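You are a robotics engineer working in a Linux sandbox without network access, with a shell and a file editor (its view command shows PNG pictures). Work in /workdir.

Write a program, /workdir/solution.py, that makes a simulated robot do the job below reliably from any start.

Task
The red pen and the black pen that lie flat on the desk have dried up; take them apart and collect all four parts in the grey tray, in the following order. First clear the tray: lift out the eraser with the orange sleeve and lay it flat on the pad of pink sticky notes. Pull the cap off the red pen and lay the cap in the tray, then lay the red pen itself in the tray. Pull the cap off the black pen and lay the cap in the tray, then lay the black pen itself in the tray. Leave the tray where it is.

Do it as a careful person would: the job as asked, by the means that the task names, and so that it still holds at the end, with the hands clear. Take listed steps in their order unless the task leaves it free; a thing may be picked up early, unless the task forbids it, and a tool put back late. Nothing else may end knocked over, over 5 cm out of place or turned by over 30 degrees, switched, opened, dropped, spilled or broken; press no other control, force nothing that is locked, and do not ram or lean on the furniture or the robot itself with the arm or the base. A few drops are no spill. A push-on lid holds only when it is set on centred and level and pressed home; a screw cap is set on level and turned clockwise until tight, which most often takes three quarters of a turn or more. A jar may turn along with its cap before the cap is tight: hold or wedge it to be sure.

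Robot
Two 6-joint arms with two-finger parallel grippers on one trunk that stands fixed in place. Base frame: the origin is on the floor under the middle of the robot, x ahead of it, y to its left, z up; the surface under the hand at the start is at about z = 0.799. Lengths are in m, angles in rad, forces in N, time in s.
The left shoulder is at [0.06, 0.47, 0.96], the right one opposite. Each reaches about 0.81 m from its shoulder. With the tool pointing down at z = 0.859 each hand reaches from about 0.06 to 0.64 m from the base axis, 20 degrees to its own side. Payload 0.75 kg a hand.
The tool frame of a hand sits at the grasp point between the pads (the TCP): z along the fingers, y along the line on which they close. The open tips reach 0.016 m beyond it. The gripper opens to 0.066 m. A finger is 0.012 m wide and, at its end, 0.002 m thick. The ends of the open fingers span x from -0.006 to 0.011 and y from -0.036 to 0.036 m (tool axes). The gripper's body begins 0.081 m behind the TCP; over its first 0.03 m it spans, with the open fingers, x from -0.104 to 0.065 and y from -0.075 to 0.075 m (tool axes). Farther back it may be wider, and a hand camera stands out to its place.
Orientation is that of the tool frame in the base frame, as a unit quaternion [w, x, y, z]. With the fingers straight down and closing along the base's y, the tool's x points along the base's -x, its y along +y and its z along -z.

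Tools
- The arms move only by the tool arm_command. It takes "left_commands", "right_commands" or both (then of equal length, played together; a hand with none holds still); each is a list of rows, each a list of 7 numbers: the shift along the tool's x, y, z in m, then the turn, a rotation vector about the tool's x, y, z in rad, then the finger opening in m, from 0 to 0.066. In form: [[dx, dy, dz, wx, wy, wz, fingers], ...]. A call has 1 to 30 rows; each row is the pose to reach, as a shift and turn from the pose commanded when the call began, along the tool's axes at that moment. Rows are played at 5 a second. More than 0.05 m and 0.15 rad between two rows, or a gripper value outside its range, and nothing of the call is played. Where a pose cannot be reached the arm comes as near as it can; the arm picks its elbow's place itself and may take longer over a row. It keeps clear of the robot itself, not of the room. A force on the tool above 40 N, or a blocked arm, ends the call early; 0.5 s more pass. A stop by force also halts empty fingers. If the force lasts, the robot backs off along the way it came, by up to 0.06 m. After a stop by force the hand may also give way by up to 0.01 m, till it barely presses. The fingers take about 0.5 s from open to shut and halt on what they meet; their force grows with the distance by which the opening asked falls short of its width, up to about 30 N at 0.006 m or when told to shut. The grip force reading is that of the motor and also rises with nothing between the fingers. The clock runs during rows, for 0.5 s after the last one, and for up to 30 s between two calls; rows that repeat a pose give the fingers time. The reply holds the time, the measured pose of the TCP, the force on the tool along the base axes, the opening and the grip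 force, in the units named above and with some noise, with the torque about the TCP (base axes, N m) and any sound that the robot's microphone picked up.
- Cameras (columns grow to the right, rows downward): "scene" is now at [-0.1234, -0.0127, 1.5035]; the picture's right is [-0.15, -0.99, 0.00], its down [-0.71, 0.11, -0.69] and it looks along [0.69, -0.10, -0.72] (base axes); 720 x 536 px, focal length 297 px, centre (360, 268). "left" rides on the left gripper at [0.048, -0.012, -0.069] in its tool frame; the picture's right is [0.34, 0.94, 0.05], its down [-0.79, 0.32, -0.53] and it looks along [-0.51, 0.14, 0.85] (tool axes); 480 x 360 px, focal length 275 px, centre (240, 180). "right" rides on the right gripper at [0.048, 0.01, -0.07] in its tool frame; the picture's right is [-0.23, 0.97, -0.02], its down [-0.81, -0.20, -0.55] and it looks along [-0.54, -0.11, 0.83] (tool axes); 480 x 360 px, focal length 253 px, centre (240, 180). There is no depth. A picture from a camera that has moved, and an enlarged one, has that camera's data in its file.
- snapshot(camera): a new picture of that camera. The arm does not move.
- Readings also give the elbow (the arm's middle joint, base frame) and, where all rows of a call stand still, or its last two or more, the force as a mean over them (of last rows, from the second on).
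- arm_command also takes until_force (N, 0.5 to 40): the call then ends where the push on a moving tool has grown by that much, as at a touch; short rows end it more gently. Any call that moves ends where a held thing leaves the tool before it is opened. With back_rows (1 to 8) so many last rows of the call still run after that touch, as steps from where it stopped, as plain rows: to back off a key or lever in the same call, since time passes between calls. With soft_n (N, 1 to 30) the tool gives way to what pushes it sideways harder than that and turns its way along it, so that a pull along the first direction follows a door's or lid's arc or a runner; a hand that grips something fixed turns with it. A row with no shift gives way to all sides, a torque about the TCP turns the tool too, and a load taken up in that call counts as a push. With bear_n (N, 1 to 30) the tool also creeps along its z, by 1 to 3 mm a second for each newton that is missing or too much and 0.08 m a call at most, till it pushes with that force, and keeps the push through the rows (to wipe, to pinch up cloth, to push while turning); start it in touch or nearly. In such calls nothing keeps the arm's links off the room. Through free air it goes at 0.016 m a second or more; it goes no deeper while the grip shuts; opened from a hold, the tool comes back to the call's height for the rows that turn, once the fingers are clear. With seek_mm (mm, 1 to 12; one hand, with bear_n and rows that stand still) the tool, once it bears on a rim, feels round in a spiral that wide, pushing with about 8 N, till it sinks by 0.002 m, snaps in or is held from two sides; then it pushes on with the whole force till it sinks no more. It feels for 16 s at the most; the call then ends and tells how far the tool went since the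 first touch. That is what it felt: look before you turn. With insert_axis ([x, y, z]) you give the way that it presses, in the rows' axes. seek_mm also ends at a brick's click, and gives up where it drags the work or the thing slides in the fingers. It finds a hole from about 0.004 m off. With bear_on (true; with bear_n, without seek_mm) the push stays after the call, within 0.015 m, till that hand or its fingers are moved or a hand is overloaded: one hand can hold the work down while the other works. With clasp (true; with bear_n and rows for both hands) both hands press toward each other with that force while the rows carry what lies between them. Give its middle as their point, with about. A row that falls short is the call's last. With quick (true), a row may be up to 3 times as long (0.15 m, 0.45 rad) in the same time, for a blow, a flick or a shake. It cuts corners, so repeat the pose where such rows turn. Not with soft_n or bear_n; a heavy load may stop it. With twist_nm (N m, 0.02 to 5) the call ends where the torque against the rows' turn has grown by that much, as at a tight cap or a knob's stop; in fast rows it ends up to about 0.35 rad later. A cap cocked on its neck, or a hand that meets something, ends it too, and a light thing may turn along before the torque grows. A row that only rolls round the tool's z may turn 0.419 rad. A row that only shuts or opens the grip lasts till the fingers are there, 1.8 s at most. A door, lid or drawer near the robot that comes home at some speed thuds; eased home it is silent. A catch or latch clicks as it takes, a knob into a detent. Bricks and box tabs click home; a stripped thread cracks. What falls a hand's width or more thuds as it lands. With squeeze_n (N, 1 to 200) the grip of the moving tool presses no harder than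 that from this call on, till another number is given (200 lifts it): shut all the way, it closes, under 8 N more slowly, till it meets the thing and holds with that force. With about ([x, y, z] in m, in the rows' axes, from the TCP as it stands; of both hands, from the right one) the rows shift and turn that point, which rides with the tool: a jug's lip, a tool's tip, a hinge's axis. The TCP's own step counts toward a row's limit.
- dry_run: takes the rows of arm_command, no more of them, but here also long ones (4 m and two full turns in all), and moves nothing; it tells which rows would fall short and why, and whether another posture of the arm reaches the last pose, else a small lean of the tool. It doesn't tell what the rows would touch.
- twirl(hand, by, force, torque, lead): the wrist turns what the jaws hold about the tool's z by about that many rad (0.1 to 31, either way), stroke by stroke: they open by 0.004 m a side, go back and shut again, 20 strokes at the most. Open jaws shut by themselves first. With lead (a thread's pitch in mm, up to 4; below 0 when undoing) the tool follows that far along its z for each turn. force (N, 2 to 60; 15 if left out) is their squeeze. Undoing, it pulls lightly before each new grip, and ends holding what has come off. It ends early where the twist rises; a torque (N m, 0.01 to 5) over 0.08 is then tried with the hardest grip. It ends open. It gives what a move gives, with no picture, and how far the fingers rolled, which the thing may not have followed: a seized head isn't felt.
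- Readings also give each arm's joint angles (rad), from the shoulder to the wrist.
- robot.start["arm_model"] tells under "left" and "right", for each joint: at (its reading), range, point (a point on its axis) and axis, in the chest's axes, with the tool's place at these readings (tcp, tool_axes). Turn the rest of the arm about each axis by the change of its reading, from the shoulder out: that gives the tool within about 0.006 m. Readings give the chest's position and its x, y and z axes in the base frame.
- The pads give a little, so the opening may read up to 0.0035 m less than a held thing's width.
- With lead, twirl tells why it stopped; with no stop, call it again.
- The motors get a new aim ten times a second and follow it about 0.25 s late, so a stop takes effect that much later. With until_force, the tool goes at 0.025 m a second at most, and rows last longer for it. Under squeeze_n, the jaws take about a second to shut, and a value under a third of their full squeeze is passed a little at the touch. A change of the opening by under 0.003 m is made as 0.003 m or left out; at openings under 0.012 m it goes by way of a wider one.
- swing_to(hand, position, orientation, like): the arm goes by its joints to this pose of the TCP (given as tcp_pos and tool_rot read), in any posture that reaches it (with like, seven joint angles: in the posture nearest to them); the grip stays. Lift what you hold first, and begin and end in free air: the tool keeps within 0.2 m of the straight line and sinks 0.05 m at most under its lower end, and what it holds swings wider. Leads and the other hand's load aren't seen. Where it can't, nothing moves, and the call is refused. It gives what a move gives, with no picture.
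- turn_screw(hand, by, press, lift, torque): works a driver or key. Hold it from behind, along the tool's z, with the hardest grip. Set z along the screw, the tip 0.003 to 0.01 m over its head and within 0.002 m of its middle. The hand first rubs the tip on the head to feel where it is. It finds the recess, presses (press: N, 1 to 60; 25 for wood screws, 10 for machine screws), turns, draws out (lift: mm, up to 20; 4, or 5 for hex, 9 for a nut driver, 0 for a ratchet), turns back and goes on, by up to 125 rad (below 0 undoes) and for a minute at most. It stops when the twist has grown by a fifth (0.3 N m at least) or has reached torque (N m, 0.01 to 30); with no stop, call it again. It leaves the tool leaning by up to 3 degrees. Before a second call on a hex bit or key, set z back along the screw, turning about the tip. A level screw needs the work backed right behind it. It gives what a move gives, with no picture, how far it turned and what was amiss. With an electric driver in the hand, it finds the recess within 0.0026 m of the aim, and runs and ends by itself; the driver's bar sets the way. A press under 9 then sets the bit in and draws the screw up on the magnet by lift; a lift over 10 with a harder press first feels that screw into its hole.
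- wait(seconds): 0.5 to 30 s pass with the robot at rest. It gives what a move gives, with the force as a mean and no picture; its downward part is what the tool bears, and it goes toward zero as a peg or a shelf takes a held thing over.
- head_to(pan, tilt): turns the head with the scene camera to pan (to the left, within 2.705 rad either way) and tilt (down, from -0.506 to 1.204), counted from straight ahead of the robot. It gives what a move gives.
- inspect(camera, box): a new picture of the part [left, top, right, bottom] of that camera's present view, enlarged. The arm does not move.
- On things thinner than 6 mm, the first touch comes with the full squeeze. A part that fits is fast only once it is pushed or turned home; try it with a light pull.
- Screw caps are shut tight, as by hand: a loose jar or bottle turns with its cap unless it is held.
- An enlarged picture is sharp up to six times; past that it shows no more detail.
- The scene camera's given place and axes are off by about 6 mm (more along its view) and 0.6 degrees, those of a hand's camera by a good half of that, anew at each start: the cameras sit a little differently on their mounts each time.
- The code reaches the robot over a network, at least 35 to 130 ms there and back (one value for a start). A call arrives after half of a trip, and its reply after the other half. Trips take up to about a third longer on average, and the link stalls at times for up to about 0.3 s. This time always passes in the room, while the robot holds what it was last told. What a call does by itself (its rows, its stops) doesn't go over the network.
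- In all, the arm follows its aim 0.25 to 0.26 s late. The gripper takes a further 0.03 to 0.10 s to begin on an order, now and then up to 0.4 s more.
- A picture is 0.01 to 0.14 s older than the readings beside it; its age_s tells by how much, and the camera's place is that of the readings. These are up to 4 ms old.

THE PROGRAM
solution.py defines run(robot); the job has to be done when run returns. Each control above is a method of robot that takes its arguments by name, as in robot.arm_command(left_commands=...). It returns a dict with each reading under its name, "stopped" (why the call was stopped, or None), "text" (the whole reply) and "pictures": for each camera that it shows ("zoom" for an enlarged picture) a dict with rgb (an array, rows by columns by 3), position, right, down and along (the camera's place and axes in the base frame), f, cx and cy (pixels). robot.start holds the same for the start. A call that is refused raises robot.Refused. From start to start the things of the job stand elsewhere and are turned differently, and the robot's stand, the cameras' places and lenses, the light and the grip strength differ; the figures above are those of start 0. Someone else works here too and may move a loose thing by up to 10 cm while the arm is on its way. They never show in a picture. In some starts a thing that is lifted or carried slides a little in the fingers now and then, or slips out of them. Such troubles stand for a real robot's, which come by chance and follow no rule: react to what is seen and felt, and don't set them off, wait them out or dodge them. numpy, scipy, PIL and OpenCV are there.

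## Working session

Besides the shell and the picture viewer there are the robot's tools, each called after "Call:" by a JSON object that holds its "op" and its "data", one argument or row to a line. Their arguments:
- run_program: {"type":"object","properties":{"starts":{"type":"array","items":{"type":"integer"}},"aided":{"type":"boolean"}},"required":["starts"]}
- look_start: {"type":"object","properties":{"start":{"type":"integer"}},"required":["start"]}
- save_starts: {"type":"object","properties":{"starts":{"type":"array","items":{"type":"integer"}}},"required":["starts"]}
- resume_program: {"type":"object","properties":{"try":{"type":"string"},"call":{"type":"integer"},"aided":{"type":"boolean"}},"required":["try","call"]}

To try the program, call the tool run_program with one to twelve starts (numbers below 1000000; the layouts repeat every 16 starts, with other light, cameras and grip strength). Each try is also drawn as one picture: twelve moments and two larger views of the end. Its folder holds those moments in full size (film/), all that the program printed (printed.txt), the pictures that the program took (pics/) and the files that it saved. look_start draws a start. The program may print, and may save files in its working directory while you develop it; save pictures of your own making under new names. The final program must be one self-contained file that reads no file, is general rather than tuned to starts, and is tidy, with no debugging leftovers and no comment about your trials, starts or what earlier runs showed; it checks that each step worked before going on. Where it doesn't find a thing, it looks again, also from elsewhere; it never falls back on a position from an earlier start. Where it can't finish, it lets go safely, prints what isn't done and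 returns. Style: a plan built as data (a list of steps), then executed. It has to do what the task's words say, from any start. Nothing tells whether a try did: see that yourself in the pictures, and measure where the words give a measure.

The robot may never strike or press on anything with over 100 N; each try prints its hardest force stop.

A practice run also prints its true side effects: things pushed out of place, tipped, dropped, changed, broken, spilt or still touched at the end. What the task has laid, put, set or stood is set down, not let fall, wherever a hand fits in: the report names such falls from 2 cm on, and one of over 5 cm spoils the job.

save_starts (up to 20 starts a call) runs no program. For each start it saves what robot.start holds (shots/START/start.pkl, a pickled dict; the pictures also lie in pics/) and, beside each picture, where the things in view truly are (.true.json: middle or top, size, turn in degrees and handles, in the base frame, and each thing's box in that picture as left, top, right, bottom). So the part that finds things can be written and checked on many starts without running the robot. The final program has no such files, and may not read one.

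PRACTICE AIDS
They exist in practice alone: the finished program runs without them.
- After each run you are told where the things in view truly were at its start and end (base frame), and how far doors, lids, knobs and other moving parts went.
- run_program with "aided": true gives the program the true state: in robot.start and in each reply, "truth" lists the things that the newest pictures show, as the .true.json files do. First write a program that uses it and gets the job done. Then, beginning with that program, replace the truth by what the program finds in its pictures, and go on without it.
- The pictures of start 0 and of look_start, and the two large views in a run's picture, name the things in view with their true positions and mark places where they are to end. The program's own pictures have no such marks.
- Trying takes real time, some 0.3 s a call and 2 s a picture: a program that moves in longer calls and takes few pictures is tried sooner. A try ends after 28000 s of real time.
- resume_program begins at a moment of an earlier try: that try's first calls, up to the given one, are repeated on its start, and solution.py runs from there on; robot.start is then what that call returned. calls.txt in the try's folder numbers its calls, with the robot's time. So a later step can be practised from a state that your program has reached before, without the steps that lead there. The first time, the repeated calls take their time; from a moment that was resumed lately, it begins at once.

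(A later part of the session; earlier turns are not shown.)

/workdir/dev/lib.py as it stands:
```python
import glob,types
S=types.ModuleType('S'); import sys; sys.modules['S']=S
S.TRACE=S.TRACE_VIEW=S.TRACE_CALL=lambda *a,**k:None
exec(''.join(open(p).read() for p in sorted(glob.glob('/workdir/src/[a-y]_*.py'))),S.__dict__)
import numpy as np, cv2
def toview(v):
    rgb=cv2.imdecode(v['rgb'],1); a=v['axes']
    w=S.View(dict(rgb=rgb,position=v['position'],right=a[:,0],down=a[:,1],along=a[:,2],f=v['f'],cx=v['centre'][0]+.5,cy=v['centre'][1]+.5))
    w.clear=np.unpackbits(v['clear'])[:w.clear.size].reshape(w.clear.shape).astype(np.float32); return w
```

```bash
cd /workdir && cat src/b_see.py src/z_trace.py
```

```text
# ---------------------------------------------------------------- geometry

def turn(rotvec):
    return Rotation.from_rotvec(rotvec).as_matrix()


def rotvec_of(matrix):
    return Rotation.from_matrix(matrix).as_rotvec()


def wrap(angle, period=2 * np.pi):
    return (angle + period / 2) % period - period / 2


def direction(angle):
    return np.stack([np.cos(angle), np.sin(angle)], axis=-1)


def spin(xy, angle):
    """Turn plane points about the origin; points and angles broadcast."""
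    x, y, c, s = xy[..., 0], xy[..., 1], np.cos(angle), np.sin(angle)
    return np.stack([c * x - s * y, s * x + c * y], axis=-1)


def at_height(xy, z):
    xy = np.asarray(xy, float)
    return np.concatenate([xy, np.broadcast_to(z, xy.shape[:-1])[..., None]], axis=-1)


def combinations(*values):
    return np.array(list(itertools.product(*values)), float)


def ramp(value, zero, one):
    return np.clip((value - zero) / (one - zero), 0, 1)


def blur(image, sigma):
    return cv2.GaussianBlur(image, (0, 0), sigma)


# ---------------------------------------------------------------- things

@dataclass(frozen=True)
class Shape:
    """Usual size of a kind of thing, and the boxes of its colour by which it is known."""
    length: float
    width: float
    height: float
    boxes: tuple        # (from, to along the axis, width, low and high outline, ends that show)
    spread: float       # share by which the size may differ
    grips: tuple = ()   # places along the axis where it may be taken, the best first


SHAPES = {
    "tray": Shape(0.150, 0.100, 0.022, ((-0.075, 0.075, 0.100, 0.004, 0.022, (-1, 1)),), 0.07),
    "pad": Shape(0.076, 0.076, 0.010, ((-0.038, 0.038, 0.076, 0, 0.010, (-1, 1)),), 0.13),
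    "eraser": Shape(0.062, 0.022, 0.012, ((-0.0275, 0.01, 0.0215, 0.0115, 0.0115, (-1, 1)),), 0.14,
                    (-0.003, -0.009, 0.006)),
    "cap": Shape(0.046, 0.012, 0.012, ((-0.023, 0.023, 0.0115, 0.004, 0.008, (-1, 1)),), 0.06,
                 (0.0,)),
    "barrel": Shape(0.130, 0.008, 0.008, ((-0.065, -0.057, 0.007, 0.003, 0.005, (-1, 1)),
                                          (-0.032, 0.059, 0.005, 0.003, 0.005, (-1, 1))), 0.06,
                    (0.0, -0.015, 0.015)),
    "pen": Shape(0.140, 0.012, 0.012, ((-0.070, -0.062, 0.007, 0.003, 0.005, (-1,)),
                                       (-0.037, 0.020, 0.005, 0.004, 0.006, ()),
                                       (0.024, 0.070, 0.0115, 0.004, 0.008, (1,))), 0.06,
                 (0.005,)),
}
PEN_KINDS = {"pen", "cap", "barrel"}


@dataclass(frozen=True)
class Thing:
    """A thing as it lies: its middle, the direction of its long axis and what height it lies on."""
    name: str
    xy: np.ndarray
    yaw: float
    z: float
    scale: float = 1.0
    score: float = 0.0

    @property
    def kind(self):
        return kind_of(self.name)

    @property
    def shape(self):
        return SHAPES[self.kind]

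    @property
    def half(self):
        return np.array([self.shape.length, self.shape.width]) * self.scale / 2

    @property
    def top(self):
        return self.z + self.shape.height * self.scale

    @property
    def floor(self):
        """Height at which other things lie on or in it."""
        return self.z + TRAY_FLOOR if self.kind == "tray" else self.top

    def local(self, xy):
        return spin(xy - self.xy, -self.yaw)

    def distance(self, xy):
        """How far plane points lie outside its outline; below zero inside."""
        beyond = np.abs(self.local(xy)) - self.half
        return np.linalg.norm(np.maximum(beyond, 0), axis=-1) + np.minimum(beyond.max(axis=-1), 0)

    def corners(self, heights, margin=0.0):
        xy = self.xy + spin(combinations((-1, 1), (-1, 1)) * (self.half + margin), self.yaw)
        return np.vstack([at_height(xy, z) for z in heights])

    def axis(self, count=9):
        return self.xy + np.linspace(-1, 1, count)[:, None] * self.half[0] * direction(self.yaw)


def kind_of(name):
    return name.split()[-1]


def colour_of(name):
    return {"tray": "grey", "pad": "pink", "eraser": "orange"}.get(name, name.split()[0])


# ---------------------------------------------------------------- pictures

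class View:
    """A picture with its pinhole camera."""

    def __init__(self, picture):
        self.rgb = np.asarray(picture["rgb"], np.float32)
        self.position = np.array(picture["position"], float)
        self.axes = turn(rotvec_of(np.column_stack([picture[k] for k in ("right", "down", "along")])))
        self.f = picture["f"]
        self.centre = np.array([picture["cx"], picture["cy"]]) - 0.5
        self.clear = np.ones(self.rgb.shape[:2], np.float32)    # zero where fingers are in the way

    def moved(self, pivot, change):
        """The same picture, its camera turned about a pivot and shifted."""
        other, rotation = copy(self), turn(change[:3])
        other.position, other.axes = pivot + rotation @ (self.position - pivot) + change[3:], rotation @ self.axes
        return other

    def project(self, points):
        seen = (points - self.position) @ self.axes
        return self.centre + self.f * seen[..., :2] / np.maximum(seen[..., 2:], 1e-3)

    def on_plane(self, pixels, z):
        rays = at_height((pixels - self.centre) / self.f, 1.0) @ self.axes.T
        return self.position[:2] + rays[:, :2] * (z - self.position[2]) / np.minimum(rays[:, 2:], -1e-3)

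    def sample(self, image, points):
        """Values of an image of this view at a table of points in space; zero outside of it."""
        pixels = self.project(points).clip(-9999, 9999).astype(np.float32)
        parts = [pixels[i:i + 20000] for i in range(0, len(pixels), 20000)]
        return np.concatenate([cv2.remap(image, part, None, cv2.INTER_LINEAR) for part in parts])

    @cached_property
    def brightness(self):
        return np.log(self.rgb[..., 0] + self.rgb[..., 1] + 20)

    @cached_property
    def wood(self):
        """One on bare desk, zero elsewhere."""
        r, g, b = cv2.split(blur(self.rgb, 1.2) + 1)
        mask = ((b < 0.6 * g) & (g > 0.48 * r) & (g < 1.05 * r)).astype(np.uint8)
        mask = cv2.morphologyEx(mask, cv2.MORPH_CLOSE, np.ones((5, 5), np.uint8))
        mask = cv2.morphologyEx(mask, cv2.MORPH_OPEN, np.ones((9, 9), np.uint8))
        return cv2.erode(mask, np.ones((7, 7), np.uint8)) * self.clear

    @cached_property
    def colours(self):
        """How much each pixel looks like each colour, judged against the desk in the same light."""
        rgb = blur(self.rgb, 0.8)
        bare = rgb[self.wood > 0]
        desk = np.median(bare if len(bare) > 500 else rgb.reshape(-1, 3), axis=0) + 1
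        gain = np.float32([1 / desk[0], 0.7 / desk[1], 0.7 / desk[1]])
        r, g, b = cv2.split(rgb * gain + 0.04)
        green, blue = g / r, b / g
        desk_blue = float(desk[2] * gain[2] + 0.04) / 0.74
        pale = ramp(blue, desk_blue + 0.15, desk_blue + 0.35)
        dull_red = ramp(green, 0.88, 0.76) * ramp(blue, 0.6, 0.72) * ramp(r, 0.4, 0.55) * ramp(r, 1.25, 1.05)
        red = np.maximum(ramp(green, 0.63, 0.48), dull_red)
        return {
            "not wood": pale,
            "dull red": dull_red * ramp(green, 0.45, 0.55),
            "red": red,
            "black": ramp(green, 0.64, 0.74) * pale * ramp(g, 0.75, 0.5) * (1 - red),
            "orange": ramp(green, 0.68, 0.6) * ramp(green, 0.32, 0.4) * ramp(blue, 0.7, 0.55) * ramp(r, 0.6, 0.9),
            "grey": ramp(green, 0.8, 0.9) * pale * ramp(g, 0.35, 0.5),
            "pink": ramp(green, 0.88, 0.82) * ramp(green, 0.45, 0.55) * pale * ramp(b, 0.25, 0.45),
        }

    def cover(self, points):
        """One where the hull of points in space shows, zero elsewhere."""
        pixels = self.project(points).clip(-5000, 5000).round().astype(np.int32)
        return cv2.fillConvexPoly(np.zeros_like(self.clear), cv2.convexHull(pixels), 1)

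    def colour_map(self, name, known):
        """The map of a thing's colour, without those known things that could be taken for a pen or its parts."""
        colour = self.colours[colour_of(name)]
        for thing in known if kind_of(name) in PEN_KINDS else ():
            if thing.kind in PEN_KINDS:
                colour = colour - self.cover(thing.corners([(thing.z + thing.top) / 2]))
            elif thing.kind == "eraser":
                colour = colour - self.cover(thing.corners([thing.z, thing.top], 0.002))
            elif thing.kind == "pad":
                colour = colour - self.cover(thing.corners([thing.z, thing.top], 0.004)) * self.colours["dull red"]
        return np.maximum(colour, 0)


def outline(shape):
    """Points on the edges of a shape's boxes: x, y, outward normal, low, high, which edge."""
    rows = []
    for index, (first, last, width, low, high, ends) in enumerate(shape.boxes):
        for side in (-1, 1):
            count = int(np.clip((last - first) / 0.005, 2, 10))
            rows += [(x, side * width / 2, 0, side, low, high, index)
                     for x in np.linspace(first, last, 2 * count + 1)[1::2]]
        for end in ends:
            rows += [(last if end > 0 else first, y, end, 0, low, high, index)
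                     for y in np.linspace(-0.3, 0.3, 4 if width < 0.03 else 8) * width]
    return np.array(rows)


def edge_contrast(view, colour, shape, poses, z, depths):
    """For poses (x, y, yaw, scale): colour inside less colour outside at each outline point,
    and whether the view shows that point."""
    edges = outline(shape)
    yaw = poses[:, 2:3]
    xy = poses[:, None, :2] + spin(edges[:, :2] * poses[:, None, 3:], yaw)
    normal = spin(edges[:, 2:4], yaw)
    far_side = np.sum(normal * (xy - view.position[:2]), axis=-1) > 0
    height = z + np.where(far_side, edges[:, 5], edges[:, 4])
    contrast = 0
    for depth in depths:
        contrast += view.sample(colour, at_height(xy - depth * normal, height))
        contrast -= view.sample(colour, at_height(xy + depth * normal, height))
    shown = view.sample(view.clear, at_height(xy + max(depths) * normal, height)) > 0.99
    return contrast / len(depths) * shown, shown


def find(view, name, z, allowed, known):
    """The best match for a thing lying at height z, with its middle where allowed(xy) holds."""
    shape, colour = SHAPES[kind_of(name)], view.colour_map(name, known)
    step = float(np.clip(shape.width / 8, 0.002, 0.008))
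    rows, columns = np.nonzero(colour * view.clear > 0.6)
    cells = view.on_plane(np.column_stack([columns, rows]), z + shape.height / 2)
    if not len(cells) or not allowed(cells).any():
        return None
    cells = np.unique(np.round(cells[allowed(cells)] / step), axis=0)
    if not shape.grips:     # the middle of the tray or the pad may be covered
        cells = np.unique((cells[:, None] + combinations((-2, 0, 2), (-2, 0, 2))).reshape(-1, 2), axis=0)
    cells = cells * step

    def rate(poses, depths):
        return edge_contrast(view, colour, shape, poses, z, depths)[0].mean(axis=1)

    # Cells amid a patch of the colour that is much larger than the thing are no candidates.
    ring = cells[:, None] + direction(np.arange(12) * np.pi / 6) * (1.1 * shape.width + 0.005)
    crowding = view.sample(colour, at_height(ring, z)).mean(axis=1)
    cells = cells[np.argsort(crowding)[:900]]
    yaws = np.arange(0, 2 * np.pi, 2.5 * step / shape.length)
    scores = np.array([rate(np.column_stack([cells, np.tile([yaw, 1.0], (len(cells), 1))]), [1.2 * step])
                       for yaw in yaws])
    moves = combinations(*[(0, -1, 1)] * 4) * [1, 1, 2 / shape.length, 2 / shape.length]
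    best = None
    for _ in range(4):
        turned, cell = np.unravel_index(scores.argmax(), scores.shape)
        pose = np.array([*cells[cell], yaws[turned], 1.0])
        scores[np.ix_(np.abs(wrap(yaws - pose[2])) < 0.5,
                      np.linalg.norm(cells - pose[:2], axis=1) < 5 * step)] = -1
        for size in np.geomspace(0.7 * step, 0.0002, 14):
            poses = pose + moves * size
            poses[:, 3] = poses[:, 3].clip(1 - shape.spread, 1 + shape.spread)
            pose = poses[rate(poses, np.array([0.5, 1, 1.5, 2.2]) * max(size, 0.001)).argmax()]
        contrast = edge_contrast(view, colour, shape, pose[None], z, [0.002])[0][0]
        lopsided = np.abs(contrast @ outline(shape)[:, 2:4]).sum() / len(contrast)
        score = float(contrast.mean() - lopsided / 2)
        if allowed(pose[None, :2])[0] and (best is None or score > best.score):
            best = Thing(name, pose[:2], float(wrap(pose[2])), z, float(pose[3]), score)
    return bare_end_first(view, best) if best and name == "eraser" else best


def displacement(view, thing, known, heading):
    """By how much a view shows a thing off its place, across a heading; None if it is not there."""
    shifts = spin(combinations((0, -0.004, 0.004), np.arange(-0.016, 0.0161, 0.0005)), heading)
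    poses = np.column_stack([thing.xy + shifts, np.tile([thing.yaw, thing.scale], (len(shifts), 1))])
    scores = 0
    for colour in (view.colour_map(thing.name, known), view.colours["not wood"]):
        contrast, shown = edge_contrast(view, colour, thing.shape, poses, thing.z, (0.0015, 0.003, 0.004))
        scores = np.maximum(scores, contrast.mean(axis=1) / np.maximum(shown.mean(axis=1), 0.2))
    side = direction(heading + np.pi / 2)
    TRACE("still there?", thing.name, scores.max(), shown.mean(), spin(shifts[scores.argmax()], -heading) * 1000)
    TRACE_VIEW("check", view, None, thing=vars(thing))
    return side * (shifts[scores.argmax()] @ side) if scores.max() > 0.25 else None


def bare_end_first(view, eraser):
    """The sleeve fits either way round; the white rubber that sticks out of it decides."""
    first, last = eraser.shape.boxes[0][:2]
    other_way = replace(eraser, xy=eraser.xy + (first + last) * eraser.scale * direction(eraser.yaw),
                        yaw=wrap(eraser.yaw + np.pi))

    def whiteness(guess):
        spots = np.array([combinations(np.linspace(0.018, 0.027, 5), (-y, y)) for y in (0.008, 0.014)])
        inside, beside = view.sample(blur(view.rgb[..., 1], 1.0),
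                                     at_height(guess.xy + spin(spots * guess.scale, guess.yaw), guess.top))
        return np.mean(inside - beside)

    return max((eraser, other_way), key=whiteness)


def mount_error(pictures, opening):
    """Shift of a hand camera from its given place, in tool axes, told by where it sees the
    open fingertips. The pictures are (view, tcp, tool axes) before different backgrounds."""
    cell = 0.0002
    xs, ys = np.arange(-0.03, 0.025, cell), np.arange(-0.062, 0.062, cell)
    plane = at_height(np.stack(np.meshgrid(xs, ys, indexing="ij"), axis=-1), TIP[2])
    image = np.max([view.sample(view.brightness, tcp + plane @ axes.T) for view, tcp, axes in pictures], axis=0)
    view, tcp, axes = pictures[0]
    camera = (view.position - tcp) @ axes
    corners = []
    for side in (-1, 1):
        slant = (opening / 2 - side * camera[1]) / (camera[0] + 0.008)
        rim = np.array([(-0.018, 0.008 * slant), (-0.01, 0), (0, 0), (-0.0028, 0.008)]) * [1, side]
        tips = combinations(*[np.arange(-0.011, 0.011, cell)] * 2) + [TIP[0], side * opening / 2]
        contrast = np.zeros(len(tips))
        for a, b in zip(rim, rim[1:]):
            outward = spin((b - a) / np.linalg.norm(b - a), -side * np.pi / 2)
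            for share, sign in itertools.product(np.linspace(0.1, 0.9, 6), (-1, 1)):
                points = tips + a + share * (b - a) + sign * 0.0004 * outward
                contrast += sign * map_coordinates(image, ((points - [xs[0], ys[0]]) / cell).T, order=1)
        corners.append(tips[contrast.argmax()])
    stretch = opening / (corners[1][1] - corners[0][1])
    error = TIP - (at_height(np.mean(corners, axis=0), TIP[2]) - camera) * stretch - camera
    return error if np.linalg.norm(error) < 0.012 else np.zeros(3)


def grain(brightness, mask, size):
    """Pattern of a top view at one size of detail, freed from shading."""
    def local_mean(image, sigma):
        return blur(image * mask, sigma) / (blur(mask, sigma) + 1e-4)
    detail = local_mean(brightness, size) - local_mean(brightness, 3 * size)
    return detail / np.sqrt(local_mean(detail ** 2, 6 * size) + 0.008 ** 2) * mask


class DeskMap:
    """Top view of the desk's grain, in cells of a millimetre, without the things on it."""
    CORNER = np.array([0.1, -0.7])
    CELL = 0.001
    DETAIL = (5, 5, 2.5, 1.3)

    def __init__(self, view, z, things=()):
        self.z = z
        cells = np.stack(np.meshgrid(np.arange(950), np.arange(1400), indexing="ij"), axis=-1)
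        self.points = at_height(self.CORNER + cells * self.CELL, z).astype(np.float32)
        hidden = sum(view.cover(thing.corners([thing.z, thing.top], 0.001)) for thing in things)
        self.bare = (view.sample(view.wood - hidden, self.points) > 0.99).astype(np.float32)
        brightness = view.sample(view.brightness, self.points)
        self.grain = {size: grain(brightness, self.bare, size) for size in set(self.DETAIL)}

    def bare_share(self, xy, reach):
        low, high = (np.maximum((xy + sign * reach - self.CORNER) / self.CELL, 0).astype(int) for sign in (-1, 1))
        return self.bare[low[0]:high[0], low[1]:high[1]].mean()

    def patch(self, view, size, count):
        """Rays of a view that meet bare desk, in the camera's axes, and the grain they see."""
        middle = (view.position[:2] + 0.15 * view.axes[:2, 2] - self.CORNER) / self.CELL
        window = tuple(slice(max(int(m) - 300, 0), int(m) + 300) for m in middle)
        points = self.points[window]
        rays = points - view.position
        footprint = np.sum(rays ** 2, axis=-1) / (view.position[2] - self.z) / view.f
        mask = (view.sample(view.wood, points) > 0.99) * (footprint < 0.0016 * max(size, 2)) * self.bare[window]
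        usable = mask > 0
        if usable.sum() < 1500:
            return None
        pattern = grain(view.sample(blur(view.brightness, 1.0), points), mask, size)
        weight = np.cumsum(1 / footprint[usable])
        chosen = np.searchsorted(weight, np.linspace(0, weight[-1], count, endpoint=False))
        return rays[usable][chosen] @ view.axes, pattern[usable][chosen]

    def fit(self, view, pivot, guesses):
        """From the best of these guesses, the change (turn about the pivot, shift) that makes a
        view's grain meet the map's, coarse to fine. Gives their likeness and the change."""
        def expected(change):
            other = view.moved(pivot, change)
            world = rays @ other.axes.T
            hits = other.position[:2] + world[:, :2] * (self.z - other.position[2]) / np.minimum(world[:, 2:], -1e-4)
            return map_coordinates(self.grain[size], ((hits - self.CORNER) / self.CELL).T, order=1)

        def likeness(change):
            other = expected(change)
            return seen @ other / np.sqrt((seen @ seen) * (other @ other) + 1e-6)

        def slopes(change):
            return np.column_stack([(expected(change + step) - expected(change - step)) / (2 * step.sum())
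                                    for step in np.diag(unit / 5)])

        def refined(change):
            return least_squares(lambda c: expected(c) - seen, change, slopes, x_scale=unit,
                                 loss="soft_l1", f_scale=0.7, max_nfev=20).x

        unit = np.array([0.01] * 3 + [0.002] * 3)
        best = np.mean(guesses, axis=0)
        for size in self.DETAIL:
            patch = self.patch(view.moved(pivot, best), size, 1500 if len(guesses) > 1 else 5000)
            if patch is None:
                return 0.0, best
            rays, seen = patch
            best = max(map(refined, sorted(guesses, key=likeness)[-5:]), key=likeness)
            if np.linalg.norm(best[:3]) > 0.22 or np.linalg.norm(best[3:]) > 0.045:
                return 0.0, best
            guesses = [best]
        return likeness(best), best

    def align(self, view, pivot, degrees, least):
        """The change that puts a view in its true place, or None where no fit has the least likeness."""
        turns = combinations(*[np.radians(np.arange(-degrees, degrees + 1, 2))] * 3, [0], [0], [0])
        fits = []
        for shift in [np.zeros(3), *np.eye(3)[::-1], *-np.eye(3)[::-1]]:
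            likeness, change = self.fit(view, pivot, turns + np.r_[0, 0, 0, 0.014 * shift])
            if likeness > 0.3:
                fits += [(likeness, change), self.fit(view, pivot, [change])]
                if fits[-1][0] > 0.7:
                    break
        likeness, change = max(fits, key=lambda fit: fit[0], default=(0.0, None))
        TRACE("align", round(likeness, 2), fits and np.degrees(change[:3]), fits and change[3:] * 1000, len(fits))
        return change if likeness > least else None




import pickle as _pk, builtins as _bi
np.set_printoptions(precision=1, suppress=True, linewidth=250, legacy='1.25')
_log=open('trace.txt','w'); _views=[]; _n=[0]; _calls=[]
def TRACE(*a):
    _bi.print(f'[{_n[0]}]',*[round(float(x),3) if isinstance(x,(float,np.floating)) else x for x in a],file=_log,flush=True)
def print(*a):
    TRACE('PRINT',*a); _bi.print(*a)
def TRACE_CALL(c,k,o):
    _n[0]+=1
    _calls.append((c,k,{a:b for a,b in o.items() if a!='pictures'}))
    extra=[l for l in o['text'].split('\n') if not l.startswith(('t:','left_','right_','chest','head pan','left joints','right joints','taken')) and 'times;' not in l and 'stops so far' not in l]
    if extra or o.get('stopped'): TRACE('NOTE',c,o.get('stopped'),[e for e in extra if e!=o.get('stopped')])
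def TRACE_VIEW(tag,v,arm,**more):
    _views.append(dict(n=_n[0],tag=tag,rgb=cv2.imencode('.png',v.rgb.astype(np.uint8))[1],position=v.position,axes=v.axes,f=v.f,centre=v.centre,clear=np.packbits(v.clear>0.5),
        pose=arm and arm.pose,frame=arm and arm.frame(),width=arm and arm.width,load=arm and arm.load and vars(arm.load),**more))
_run=run
def run(robot):
    _calls.append(('start',{},{a:b for a,b in robot.start.items() if a!='pictures'}))
    try: _run(robot)
    finally: _pk.dump(_views,open('views.pkl','wb')); _pk.dump(_calls,open('log.pkl','wb'))
```

```bash
cd /workdir && ls dev runs | head -150 | tr '\n' ' '; echo; cat dev/pull3.py; python3 dev/pull3.py 028_start115; cat dev/x5.py; grep -l squeeze_n dev/*.py
```

```text
dev: al.py al2.py base0.py chk.py cm.py col.py cond.py ed.py eff.py ends.py feat.py fric.py fric2.py fric3.py fric4.py gaps.py gone.py hues.py ink.py intray.py layout.py lib.py margins.py mont.py multi.py plan.py pull2.py pull3.py pulls.py raw.py redfp.py refit.py reg.py rep.py side.py src_v1 src_v2 src_v3 src_v4 t.sh tip.py tsee.py tv.py vw.py x1.py x2.py x3.py x4.py x5.py  runs: 002_start0 003_start3 004_start1 004_start15 004_start2 004_start4 004_start6 004_start8 007_start0 008_start1 008_start2 008_start5 008_start8 009_start1 010_start1 011_start1 012_start1 013_start1 014_start1 015_start1 015_start3 015_start4 015_start6 015_start7 015_start8 016_start10 016_start11 016_start12 016_start13 016_start14 016_start15 016_start3 016_start9 017_start13 018_start13 019_start17 019_start26 019_start28 019_start30 019_start31 019_start33 020_start32 020_start36 020_start38 020_start41 020_start46 020_start50 020_start55 020_start56 023_start18 023_start38 023_start55 023_start57 023_start96 024_start18 025_start18 026_start18 027_start21 027_start27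 027_start40 027_start48 027_start49 027_start64 027_start73 027_start76 027_start94 027_start95 027_start97 027_start99 028_start110 028_start115 028_start116 028_start118 028_start119 028_start122 028_start125 028_start64 028_start94 028_start99 
import sys,glob,pickle,types,re; sys.path[:0]=['/workdir/dev']
from lib import *
np.set_printoptions(precision=1,suppress=True,linewidth=220)
for r in sys.argv[1:]:
    r='/workdir/runs/'+r
    log=pickle.load(open(r+'/log.pkl','rb')); st=log[0][2]
    link=S.Link(types.SimpleNamespace(start=st)); arms=[S.Arm(link,h,{}) for h in('left','right')]
    ns=[int(l[1:].split(']')[0]) for l in open(r+'/trace.txt') if re.search(r'\] pull -?\d',l)]
    for g in np.split(ns,np.nonzero(np.diff(ns)>1)[0]+1):
        s=None; out=[]
        for n in [g[0]-1,*g]:
            link.readings=o=log[n][2]
            if 'left_tcp_pos' not in o: continue
            L,R=arms; ap=np.linalg.norm(R.pose[:3]-L.pose[:3]); s=s or ap
            d=S.direction(L.pose[3])
            T=[(np.cross(a.read_frame()[0]-a.shoulder,o[a.name+'_contact_force'])+o[a.name+'_wrist_torque'])[2]/(sg*np.cross(a.pose[:3]-a.shoulder,np.r_[d,0])[2]) for a,sg in zip(arms,(1,-1))]
            out.append('[%.0f T%.1f %.1f %.1f]'%((ap-s)*1e3,np.mean(T),L.width*1e3,R.width*1e3))
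        print(r[-3:],g[-1],'pop' if 'pop' in o['text'] else 'NO','G %.0f %.0f'%(o['left_gripper_force'],o['right_gripper_force']),*out[-4:])
115 97 NO G 22 0 [-0 T1.6 6.6 12.3] [-0 T4.6 6.6 12.3] [0 T7.7 6.6 12.3] [21 T-2.3 6.6 15.7]
115 191 pop G 21 22 [-0 T9.1 6.6 11.9] [-0 T10.2 6.6 11.9] [0 T13.7 6.6 11.9] [36 T-2.3 6.6 11.9]
115 301 NO G 22 22 [0 T11.4 6.6 12.3] [0 T12.8 6.6 12.3] [3 T16.7 6.6 12.3] [9 T15.6 6.6 12.3]
115 404 NO G 22 23 [-0 T13.3 6.6 11.9] [0 T14.5 6.6 11.9] [3 T16.3 6.6 11.9] [11 T16.6 6.6 11.9]
115 512 NO G 22 22 [0 T12.4 6.6 11.9] [0 T14.9 6.6 11.9] [1 T16.5 6.6 11.9] [9 T15.8 6.6 11.9]
115 617 NO G 22 22 [0 T12.0 6.6 11.9] [0 T14.7 6.6 11.9] [8 T13.5 6.3 11.9] [13 T14.1 6.3 11.9]
115 716 NO G 23 22 [0 T15.0 6.6 11.9] [2 T15.7 6.6 11.9] [8 T16.8 6.6 11.9] [14 T16.6 6.6 11.9]
115 820 NO G 22 22 [-0 T10.4 6.6 11.9] [0 T12.8 6.6 11.9] [1 T15.0 6.6 11.9] [9 T13.5 6.6 11.9]
115 921 NO G 22 22 [-0 T14.5 6.6 11.9] [1 T16.8 6.6 11.9] [8 T16.7 6.6 11.9] [14 T15.7 6.6 11.9]
TRIALS=[('wedge',10,10),('plain',10,10),('wedge',10,10),('plain',13,13),('wedge',13,13),('wedge',16,16),('wedge',200,200)]
def tension(job,o):
    A=[];b=[]; d=direction(job.arms[0].pose[3])
    for a,s in zip(job.arms,(1,-1)):
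        r=a.pose[:3]-a.shoulder
        A.append([s*np.cross(r,np.r_[d,0])[2],s*np.cross(r,np.r_[-d[1],d[0],0])[2]])
        b.append((np.cross(a.read_frame()[0]-a.shoulder,o[a.name+'_contact_force'])+o[a.name+'_wrist_torque'])[2])
    return np.array(b)/np.array(A)[:,0]
def trial(job,mode,barrel,cap):
    L,R=job.arms
    h={'deep':0.022,'deeper':0.034}.get(mode,0.01)
    for _ in range(3):
        if min(arm.pose[2] for arm in job.arms) < job.desk_z + h-0.004:
            job.move_both({arm: arm.rows(shifted(arm.pose, up=job.desk_z + h - arm.pose[2]), 0.05) for arm in job.arms})
    if mode.startswith('deep'):
        load=barrel.load; barrel.load=None; p=barrel.pose
        barrel.set_fingers(0.022)
        p[:3]+=barrel.frame()[1][:,2]*(h-0.01)-np.r_[direction(p[3]),0]*(h-0.01)*0.5
        barrel.go(p,0.002,0.005); barrel.set_fingers(0); barrel.load=load
    s=np.linalg.norm(L.pose[:2]-R.pose[:2]); hist=[]
    for a in (barrel,cap): TRACE_VIEW('before',a.view(a.snapshot()),a)
    for _ in range(30):
        rows={cap:np.array(cap.rows_back(0.0015,2)),barrel:np.array(barrel.rows_back(0,2))}
        if mode=='wedge':
            for a in rows: rows[a][:,3:6]=np.outer([1,2],a.read_frame()[1].T@UP*-a.side*0.003)
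        o=job.link.call('arm_command',**{a.name+'_commands':rows[a].tolist() for a in rows})
        ap=np.linalg.norm(L.pose[:2]-R.pose[:2])-s; pop='pop' in o['text']
        hist.append((round(tension(job,o).mean()),round(o[barrel.name+'_gripper_force']),round(barrel.width*1000,1),round(o[cap.name+'_gripper_force']),round(cap.width*1000,1),round(ap*1000)))
        if pop or ap>(0.008 if mode=='high' else 0.014) or o['stopped']: break
    TRACE('X',mode,pop,hist[6:],np.degrees([L.pose[3],R.pose[3]]))
    for a in (barrel,cap): TRACE_VIEW('after',a.view(a.snapshot()),a)
    if not pop: job.ease(cap)
    return pop
def _run(robot):
    job=Job(robot); job.prepare(); colour='black'
    for mode,sb,sc in TRIALS:
        job.survey(); pen=job.things.get(colour+' pen')
        if np.linalg.norm(pen.xy-[0.4,-0.02])>0.05 or abs(wrap(pen.yaw+np.pi/2))>0.25:
            job.transfer(pen.name,job.route(pen.name,(np.array([[0.4,-0.01,job.desk_z,-np.pi/2]]),np.zeros(1))))
            job.survey(); pen=job.things.get(colour+' pen')
        (cost,),(roles,)=best_pull(job.arms,colour,rest_of(pen),job.others(pen.name),job.desk_z)
        if mode=='steep': roles[0]=(roles[0][0],replace(roles[0][1],lean=np.radians(46)))
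        if mode=='high': roles[0]=(roles[0][0],replace(roles[0][1],along=-0.056))
        job.doubted=[pen]; ok=False
        try:
            for (arm,hold),sq in zip(roles,(sb,sc)):
                job.link.call('arm_command',squeeze_n=sq,**{arm.name+'_commands':[[0]*6+[arm.opening]]})
                job.grasp(arm,hold,hold.poses(rest_of(pen))[0],pen)
            TRACE('X ----',sb,sc)
            ok=trial(job,mode,roles[0][0],roles[1][0])
        except Setback as e: TRACE('X',e)
        job.let_go()
        if ok: break
dev/x2.py
dev/x3.py
dev/x4.py
dev/x5.py
```

```bash
cd /workdir && cat dev/vw.py dev/t.sh dev/ed.py; grep -n "STEP\|PRINT\|grasped" runs/028_start115*/trace.txt | cut -c1-220
```

```text
import sys,pickle,cv2,numpy as np,glob
def load(run):
    p=glob.glob(f'/workdir/runs/{run}')[0] if not run.startswith('/') else run
    return pickle.load(open(p+'/views.pkl','rb'))
def img(v): return cv2.imdecode(v['rgb'],1)
def sheet(vs,out,cols=3,w=480,labels=None):
    ims=[]
    for i,v in enumerate(vs):
        im=v if isinstance(v,np.ndarray) else img(v)
        im=cv2.resize(im,(w,int(w*0.75)),interpolation=cv2.INTER_AREA)
        t=labels[i] if labels else ('' if isinstance(v,np.ndarray) else f"{v['n']} {v['tag']}")
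        cv2.putText(im,t,(4,16),0,0.55,(255,255,255),1,cv2.LINE_AA); ims.append(im)
    while len(ims)%cols: ims.append(ims[0]*0)
    cv2.imwrite(out,np.vstack([np.hstack(ims[i:i+cols]) for i in range(0,len(ims),cols)])[...,::-1])
if __name__=='__main__':
    vs=load(sys.argv[1])
    if len(sys.argv)==2: print([(v['n'],v['tag']) for v in vs])
    else:
        cols,w=int(sys.argv[2]),int(sys.argv[3]); sel=sys.argv[4:]
        sheet([v for v in vs if str(v['n']) in sel or v['tag'] in sel],'/workdir/pics/v.png',cols,w)
t () 
{ 
    awk -F'[][]' -v a=$2 -v b=$3 '$2>=a && $2<=b' runs/$1/trace.txt | grep -v "spot\|overhang" | cut -c1-175;
    echo
}
def sub(p,a,b,c=1):
    s=open(p).read(); assert a in s,(p,a); open(p,'w').write(s.replace(a,b,c))
def between(p,a,b,new):
    s=open(p).read(); i=s.index(a); j=s.index(b,i) if b else len(s); open(p,'w').write(s[:i]+new+s[j:])
A,B,C,D,E,Z=['/workdir/src/'+n+'.py' for n in 'a_head b_see c_arm d_plan e_job z_trace'.split()]
26:[23] STEP ('lay', 'eraser', 'pad') 0 t 22.1 []
44:[39] grasped Hold(name='eraser', along=-0.003, skew=-0.13962634015954636, lean=0.7330382858376184, width=0.023067530301797656) 0.022 21.9 0.622 [-0.3 -0.1  1.7]
70:[64] STEP ('uncap', 'red') 0 t 71.5 []
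85:[77] grasped Hold(name='red barrel', along=-0.039, skew=0.0, lean=0.6283185307179586, width=0.008) 0.007 22.4 -0.295 [-1.4 -1.6 -0. ]
98:[90] grasped Hold(name='red cap', along=0.045, skew=3.141592653589793, lean=0.6283185307179586, width=0.012) 0.012 22.0 1.352 [ 0.9  2.2 -0.3]
113:[109] PRINT Trying to pull the cap off the red pen: the cap did not come off
131:[121] STEP ('uncap', 'red') 1 t 134.3 []
146:[133] grasped Hold(name='red pen', along=0.005, skew=3.141592653589793, lean=0.5585053606381855, width=0.012202124269668381) 0.007 22.2 0.095 [-0.3  0.4  0.1]
167:[154] STEP ('uncap', 'red') 2 t 169.9 []
182:[167] grasped Hold(name='red barrel', along=-0.039, skew=0.0, lean=0.6283185307179586, width=0.008) 0.007 22.3 0.029 [ 1.6 -2.7  0. ]
196:[181] grasped Hold(name='red cap', along=0.045, skew=3.141592653589793, lean=0.6283185307179586, width=0.012) 0.012 22.0 0.358 [0.1 1.9 0.1]
222:[208] STEP ('lay', 'red cap', 'tray') 0 t 230.0 []
250:[230] STEP ('lay', 'red barrel', 'tray') 0 t 252.7 []
267:[245] grasped Hold(name='red barrel', along=0.0, skew=3.141592653589793, lean=0.7330382858376184, width=0.008142330511770627) 0.007 22.2 -1.095 [0.7 1.1 0.1]
294:[267] STEP ('uncap', 'black') 0 t 293.5 []
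308:[279] grasped Hold(name='black barrel', along=-0.039, skew=0.0, lean=0.6283185307179586, width=0.008) 0.007 22.2 -0.131 [-2.3 -0.8  0.1]
321:[292] grasped Hold(name='black cap', along=0.045, skew=3.141592653589793, lean=0.6283185307179586, width=0.012) 0.012 22.1 0.532 [-0.1  0.5 -0. ]
342:[318] PRINT Trying to pull the cap off the black pen: the cap did not come off
365:[330] STEP ('uncap', 'black') 1 t 361.8 []
381:[343] grasped Hold(name='black pen', along=0.005, skew=0.0, lean=0.5585053606381855, width=0.011999638019902115) 0.007 21.8 0.336 [0.9 0.  0.2]
406:[364] STEP ('uncap', 'black') 2 t 400.9 []
422:[378] grasped Hold(name='black barrel', along=-0.039, skew=0.0, lean=0.6283185307179586, width=0.008) 0.007 22.1 -0.416 [-2.3 -1.9  0.1]
436:[392] grasped Hold(name='black cap', along=0.045, skew=3.141592653589793, lean=0.6283185307179586, width=0.012) 0.012 22.1 0.016 [-0.6  0.5  0. ]
461:[424] PRINT Trying to pull the cap off the black pen: the cap did not come off
482:[435] STEP ('uncap', 'black') 3 t 477.2 []
498:[448] grasped Hold(name='black pen', along=0.005, skew=0.0, lean=0.5585053606381855, width=0.01194263530168734) 0.007 21.7 -0.173 [-2.8 -1.6  0.2]
529:[475] STEP ('uncap', 'black') 4 t 527.0 []
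544:[488] grasped Hold(name='black barrel', along=-0.039, skew=0.0, lean=0.6283185307179586, width=0.008) 0.007 21.8 0.028 [-0.4 -1.9  0.1]
557:[501] grasped Hold(name='black cap', along=0.045, skew=3.141592653589793, lean=0.6283185307179586, width=0.012) 0.012 21.6 0.533 [-0.2  1.6  0. ]
581:[531] PRINT Trying to pull the cap off the black pen: the cap did not come off
610:[543] STEP ('uncap', 'black') 5 t 600.3 []
625:[555] grasped Hold(name='black pen', along=0.005, skew=0.0, lean=0.5585053606381855, width=0.01128) 0.007 22.3 0.541 [-1.9  0.1  0. ]
651:[577] STEP ('uncap', 'black') 6 t 639.9 []
666:[590] grasped Hold(name='black barrel', along=-0.039, skew=0.0, lean=0.6283185307179586, width=0.008) 0.007 21.9 -0.056 [-0.4 -1.7 -0.1]
681:[605] grasped Hold(name='black cap', along=0.045, skew=3.141592653589793, lean=0.6283185307179586, width=0.012) 0.012 21.9 -0.908 [-1.   0.2  0.1]
704:[635] PRINT Trying to pull the cap off the black pen: the cap did not come off
733:[646] STEP ('uncap', 'black') 7 t 714.0 []
748:[658] grasped Hold(name='black pen', along=0.005, skew=0.0, lean=0.5585053606381855, width=0.011906952001967662) 0.007 21.3 0.237 [-0.8 -0.   0. ]
771:[677] STEP ('uncap', 'black') 8 t 756.5 []
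787:[691] grasped Hold(name='black barrel', along=-0.039, skew=0.0, lean=0.6283185307179586, width=0.008) 0.007 21.8 -0.536 [-0.  -0.6  0.1]
800:[704] grasped Hold(name='black cap', along=0.045, skew=3.141592653589793, lean=0.6283185307179586, width=0.012) 0.012 22.1 0.478 [-0.8 -0.8  0.1]
825:[736] PRINT Trying to pull the cap off the black pen: the cap did not come off
856:[748] STEP ('uncap', 'black') 9 t 832.8 []
872:[761] grasped Hold(name='black pen', along=0.005, skew=0.0, lean=0.5585053606381855, width=0.012013004288294788) 0.007 22.0 0.662 [ 2.8  1.6 -0.1]
898:[783] STEP ('uncap', 'black') 10 t 873.6 []
913:[796] grasped Hold(name='black barrel', along=-0.039, skew=0.0, lean=0.6283185307179586, width=0.008) 0.007 21.9 -0.305 [ 0.9 -3.  -0.1]
927:[810] grasped Hold(name='black cap', along=0.045, skew=3.141592653589793, lean=0.6283185307179586, width=0.012) 0.012 21.3 -0.146 [1.  2.2 0. ]
947:[835] PRINT Trying to pull the cap off the black pen: the cap did not come off
980:[847] STEP ('uncap', 'black') 11 t 943.2 []
997:[861] grasped Hold(name='black pen', along=0.005, skew=0.0, lean=0.5585053606381855, width=0.011906952001967662) 0.007 22.5 0.061 [ 1.2 -3.7  0. ]
1023:[883] STEP ('uncap', 'black') 12 t 985.4 []
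1037:[895] grasped Hold(name='black barrel', along=-0.039, skew=0.0, lean=0.6283185307179586, width=0.008) 0.007 22.0 -0.303 [1.3 0.4 0. ]
1050:[908] grasped Hold(name='black cap', along=0.045, skew=3.141592653589793, lean=0.6283185307179586, width=0.012) 0.012 22.0 0.032 [-1.3 -1.7  0.3]
1076:[941] PRINT Trying to pull the cap off the black pen: the cap did not come off
1108:[954] STEP ('uncap', 'black') 13 t 1061.2 []
1124:[967] grasped Hold(name='black pen', along=0.005, skew=0.0, lean=0.5585053606381855, width=0.012024284867732079) 0.007 22.0 0.67 [ 0.5 -3.7 -0.2]
1149:[988] PRINT Not done: pull the cap off the black pen
1150:[988] PRINT Not done: lay the black cap in the tray
1151:[988] PRINT Not done: lay the black barrel in the tray
```

```bash
cd /workdir && python3 dev/vw.py '028_start115' 2 640 280 293 379 393; source dev/t.sh; t 028_start115 292 320; sed -n 290,305p runs/028_start115/calls.txt | cut -c1-200
```

```text
[292] grasped Hold(name='black cap', along=0.045, skew=3.141592653589793, lean=0.6283185307179586, width=0.012) 0.012 22.1 0.532 [-0.1  0.5 -0. ]
[295] pull -0.025 [382.9 -21.4 811. ] 811.111 [-2.4, 0.5, -7.6] [11.1, 12.8, -8.9]
[296] pull 0.215 [380.7 -24.2 812.5] 813.026 [-1.2, -2.6, -7.0] [10.5, 15.4, -9.6]
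[297] pull 0.182 [378.7 -26.8 814.4] 815.045 [-0.9, -5.3, -6.4] [10.1, 18.8, -10.0]
[298] pull 0.295 [376.4 -30.  816.8] 817.675 [-0.8, -8.5, -5.9] [8.5, 22.1, -9.3]
[299] pull 0.443 [373.9 -32.6 818.4] 819.605 [0.7, -11.3, -6.1] [9.5, 25.1, -9.4]
[300] pull 3.051 [372.  -35.  820.4] 820.819 [-1.0, -14.0, -4.9] [9.0, 27.1, -8.5]
[301] pull 8.83 [371.8 -35.2 820.4] 820.724 [-0.5, -14.0, -5.7] [9.8, 27.0, -9.2]
[304]   move left [375.9 -33.1 817.8] [-101.     0.3   37.6] err [1.5 0.2 4. ] [-0.3  0.6  0.1] [3.1, -11.4, 7.4] [-12.  -19.4] 0.007
[305]   move left [377.5 -32.9 817.8] [-101.3    0.8   37.7] err [ 0.5 -0.3  1.8] [0.2 0.  0.2] [2.9, -12.7, 8.4] [-13.4 -21.4] 0.007
[306]   move left [378.  -33.2 815.6] [-101.1    0.9   37.9] err [ 0.2 -0.   0.4] [0.2 0.  0.1] [3.7, -13.6, 7.8] [-12.5 -21.7] 0.007
[307]   move left [378.2 -33.2 812. ] [-100.9    0.9   38. ] err [ 0.1 -0.4  0.8] [0.  0.  0.2] [3.5, -12.6, 8.9] [-14.3 -22.5] 0.007
[308]   move left [378.3 -33.7 808.9] [-100.9    0.9   38.2] err [ 0.3 -0.2  1.1] [0.1 0.1 0.1] [3.4, -13.9, 8.1] [-13.2 -22.2] 0.007
[309]   move left [378.6 -33.9 806. ] [-100.8    1.    38.3] err [-0.  -0.3  0.2] [-0.  -0.1  0.1] [3.2, -13.2, 8.8] [-14.4 -22.7] 0.007
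[310]   move left [378.6 -34.2 802.2] [-100.8    0.9   38.3] err [ 0.  -0.1  2. ] [ 0.2  0.  -0.1] [0.9, -9.8, 11.8] [-18.9 -23.4] 0.007
[311]   move left [378.6 -34.3 800.7] [-100.7    0.9   38.3] err [ 0.3 -0.3  3.4] [-0.1  0.   0.2] [2.7, -10.2, 14.0] [-22.  -27.6] 0.007
[312]   move right [ 362.7 -122.9  820.1] [80.2 -0.9 37.4] err [ 2.  -1.4 -3.3] [-0.1  0.2  0.1] [-0.4, 3.3, 4.7] [-7.3 -8. ] 0.012
[313]   move right [ 364.7 -124.4  812.8] [80.1 -0.6 37.5] err [-0.  -0.4 -1.9] [-0.4  0.2 -0.4] [-0.3, 1.9, 6.0] [-8.7 -8.4] 0.012
[314]   move right [ 364.6 -124.8  806.9] [79.7 -0.5 37.1] err [-0.2 -0.3  1.1] [ 0.1 -0.1  0.1] [1.5, 5.0, 4.4] [ -6.8 -10.7] 0.012
[315]   move right [ 364.5 -125.1  804. ] [79.8 -0.6 37.2] err [-0.4 -0.2  0.7] [-0.  -0.  -0.2] [-3.9, 1.6, 5.6] [-8.5 -4.2] 0.012
[316]   move right [ 364.1 -125.3  800.7] [79.8 -0.6 37. ] err [ 0.  -0.2 -0.7] [-0.   0.2 -0. ] [-0.1, 1.8, 6.8] [-9.5 -9.1] 0.012
[318] PRINT Trying to pull the cap off the black pen: the cap did not come off
[319]   move left [384.8 -30.8 841.7] [-100.     1.1   38.3] err [ -1.2   6.2 -11.2] [-1.2 -0.3 -1.6] [-3.3, 2.3, -9.1] [ 9.7 14.6] 0.025
[320]   move left [384.8 -30.8 841.7] [-100.     1.1   38.3] err [1.8 1.2 0.4] [ 0.2  0.1 -0. ] [6.8, -5.6, -6.2] [7.6 1.4] 0.025

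290 321.2 s arm_command
291 322.0 s arm_command
292 323.6 s arm_command
293 323.6 s snapshot
294 324.4 s arm_command
295 325.5 s arm_command
296 326.7 s arm_command
297 327.9 s arm_command
298 329.1 s arm_command
299 330.3 s arm_command
300 331.4 s arm_command
301 332.6 s arm_command
302 333.8 s arm_command
303 334.9 s arm_command
304 335.7 s arm_command
305 336.4 s arm_command
```

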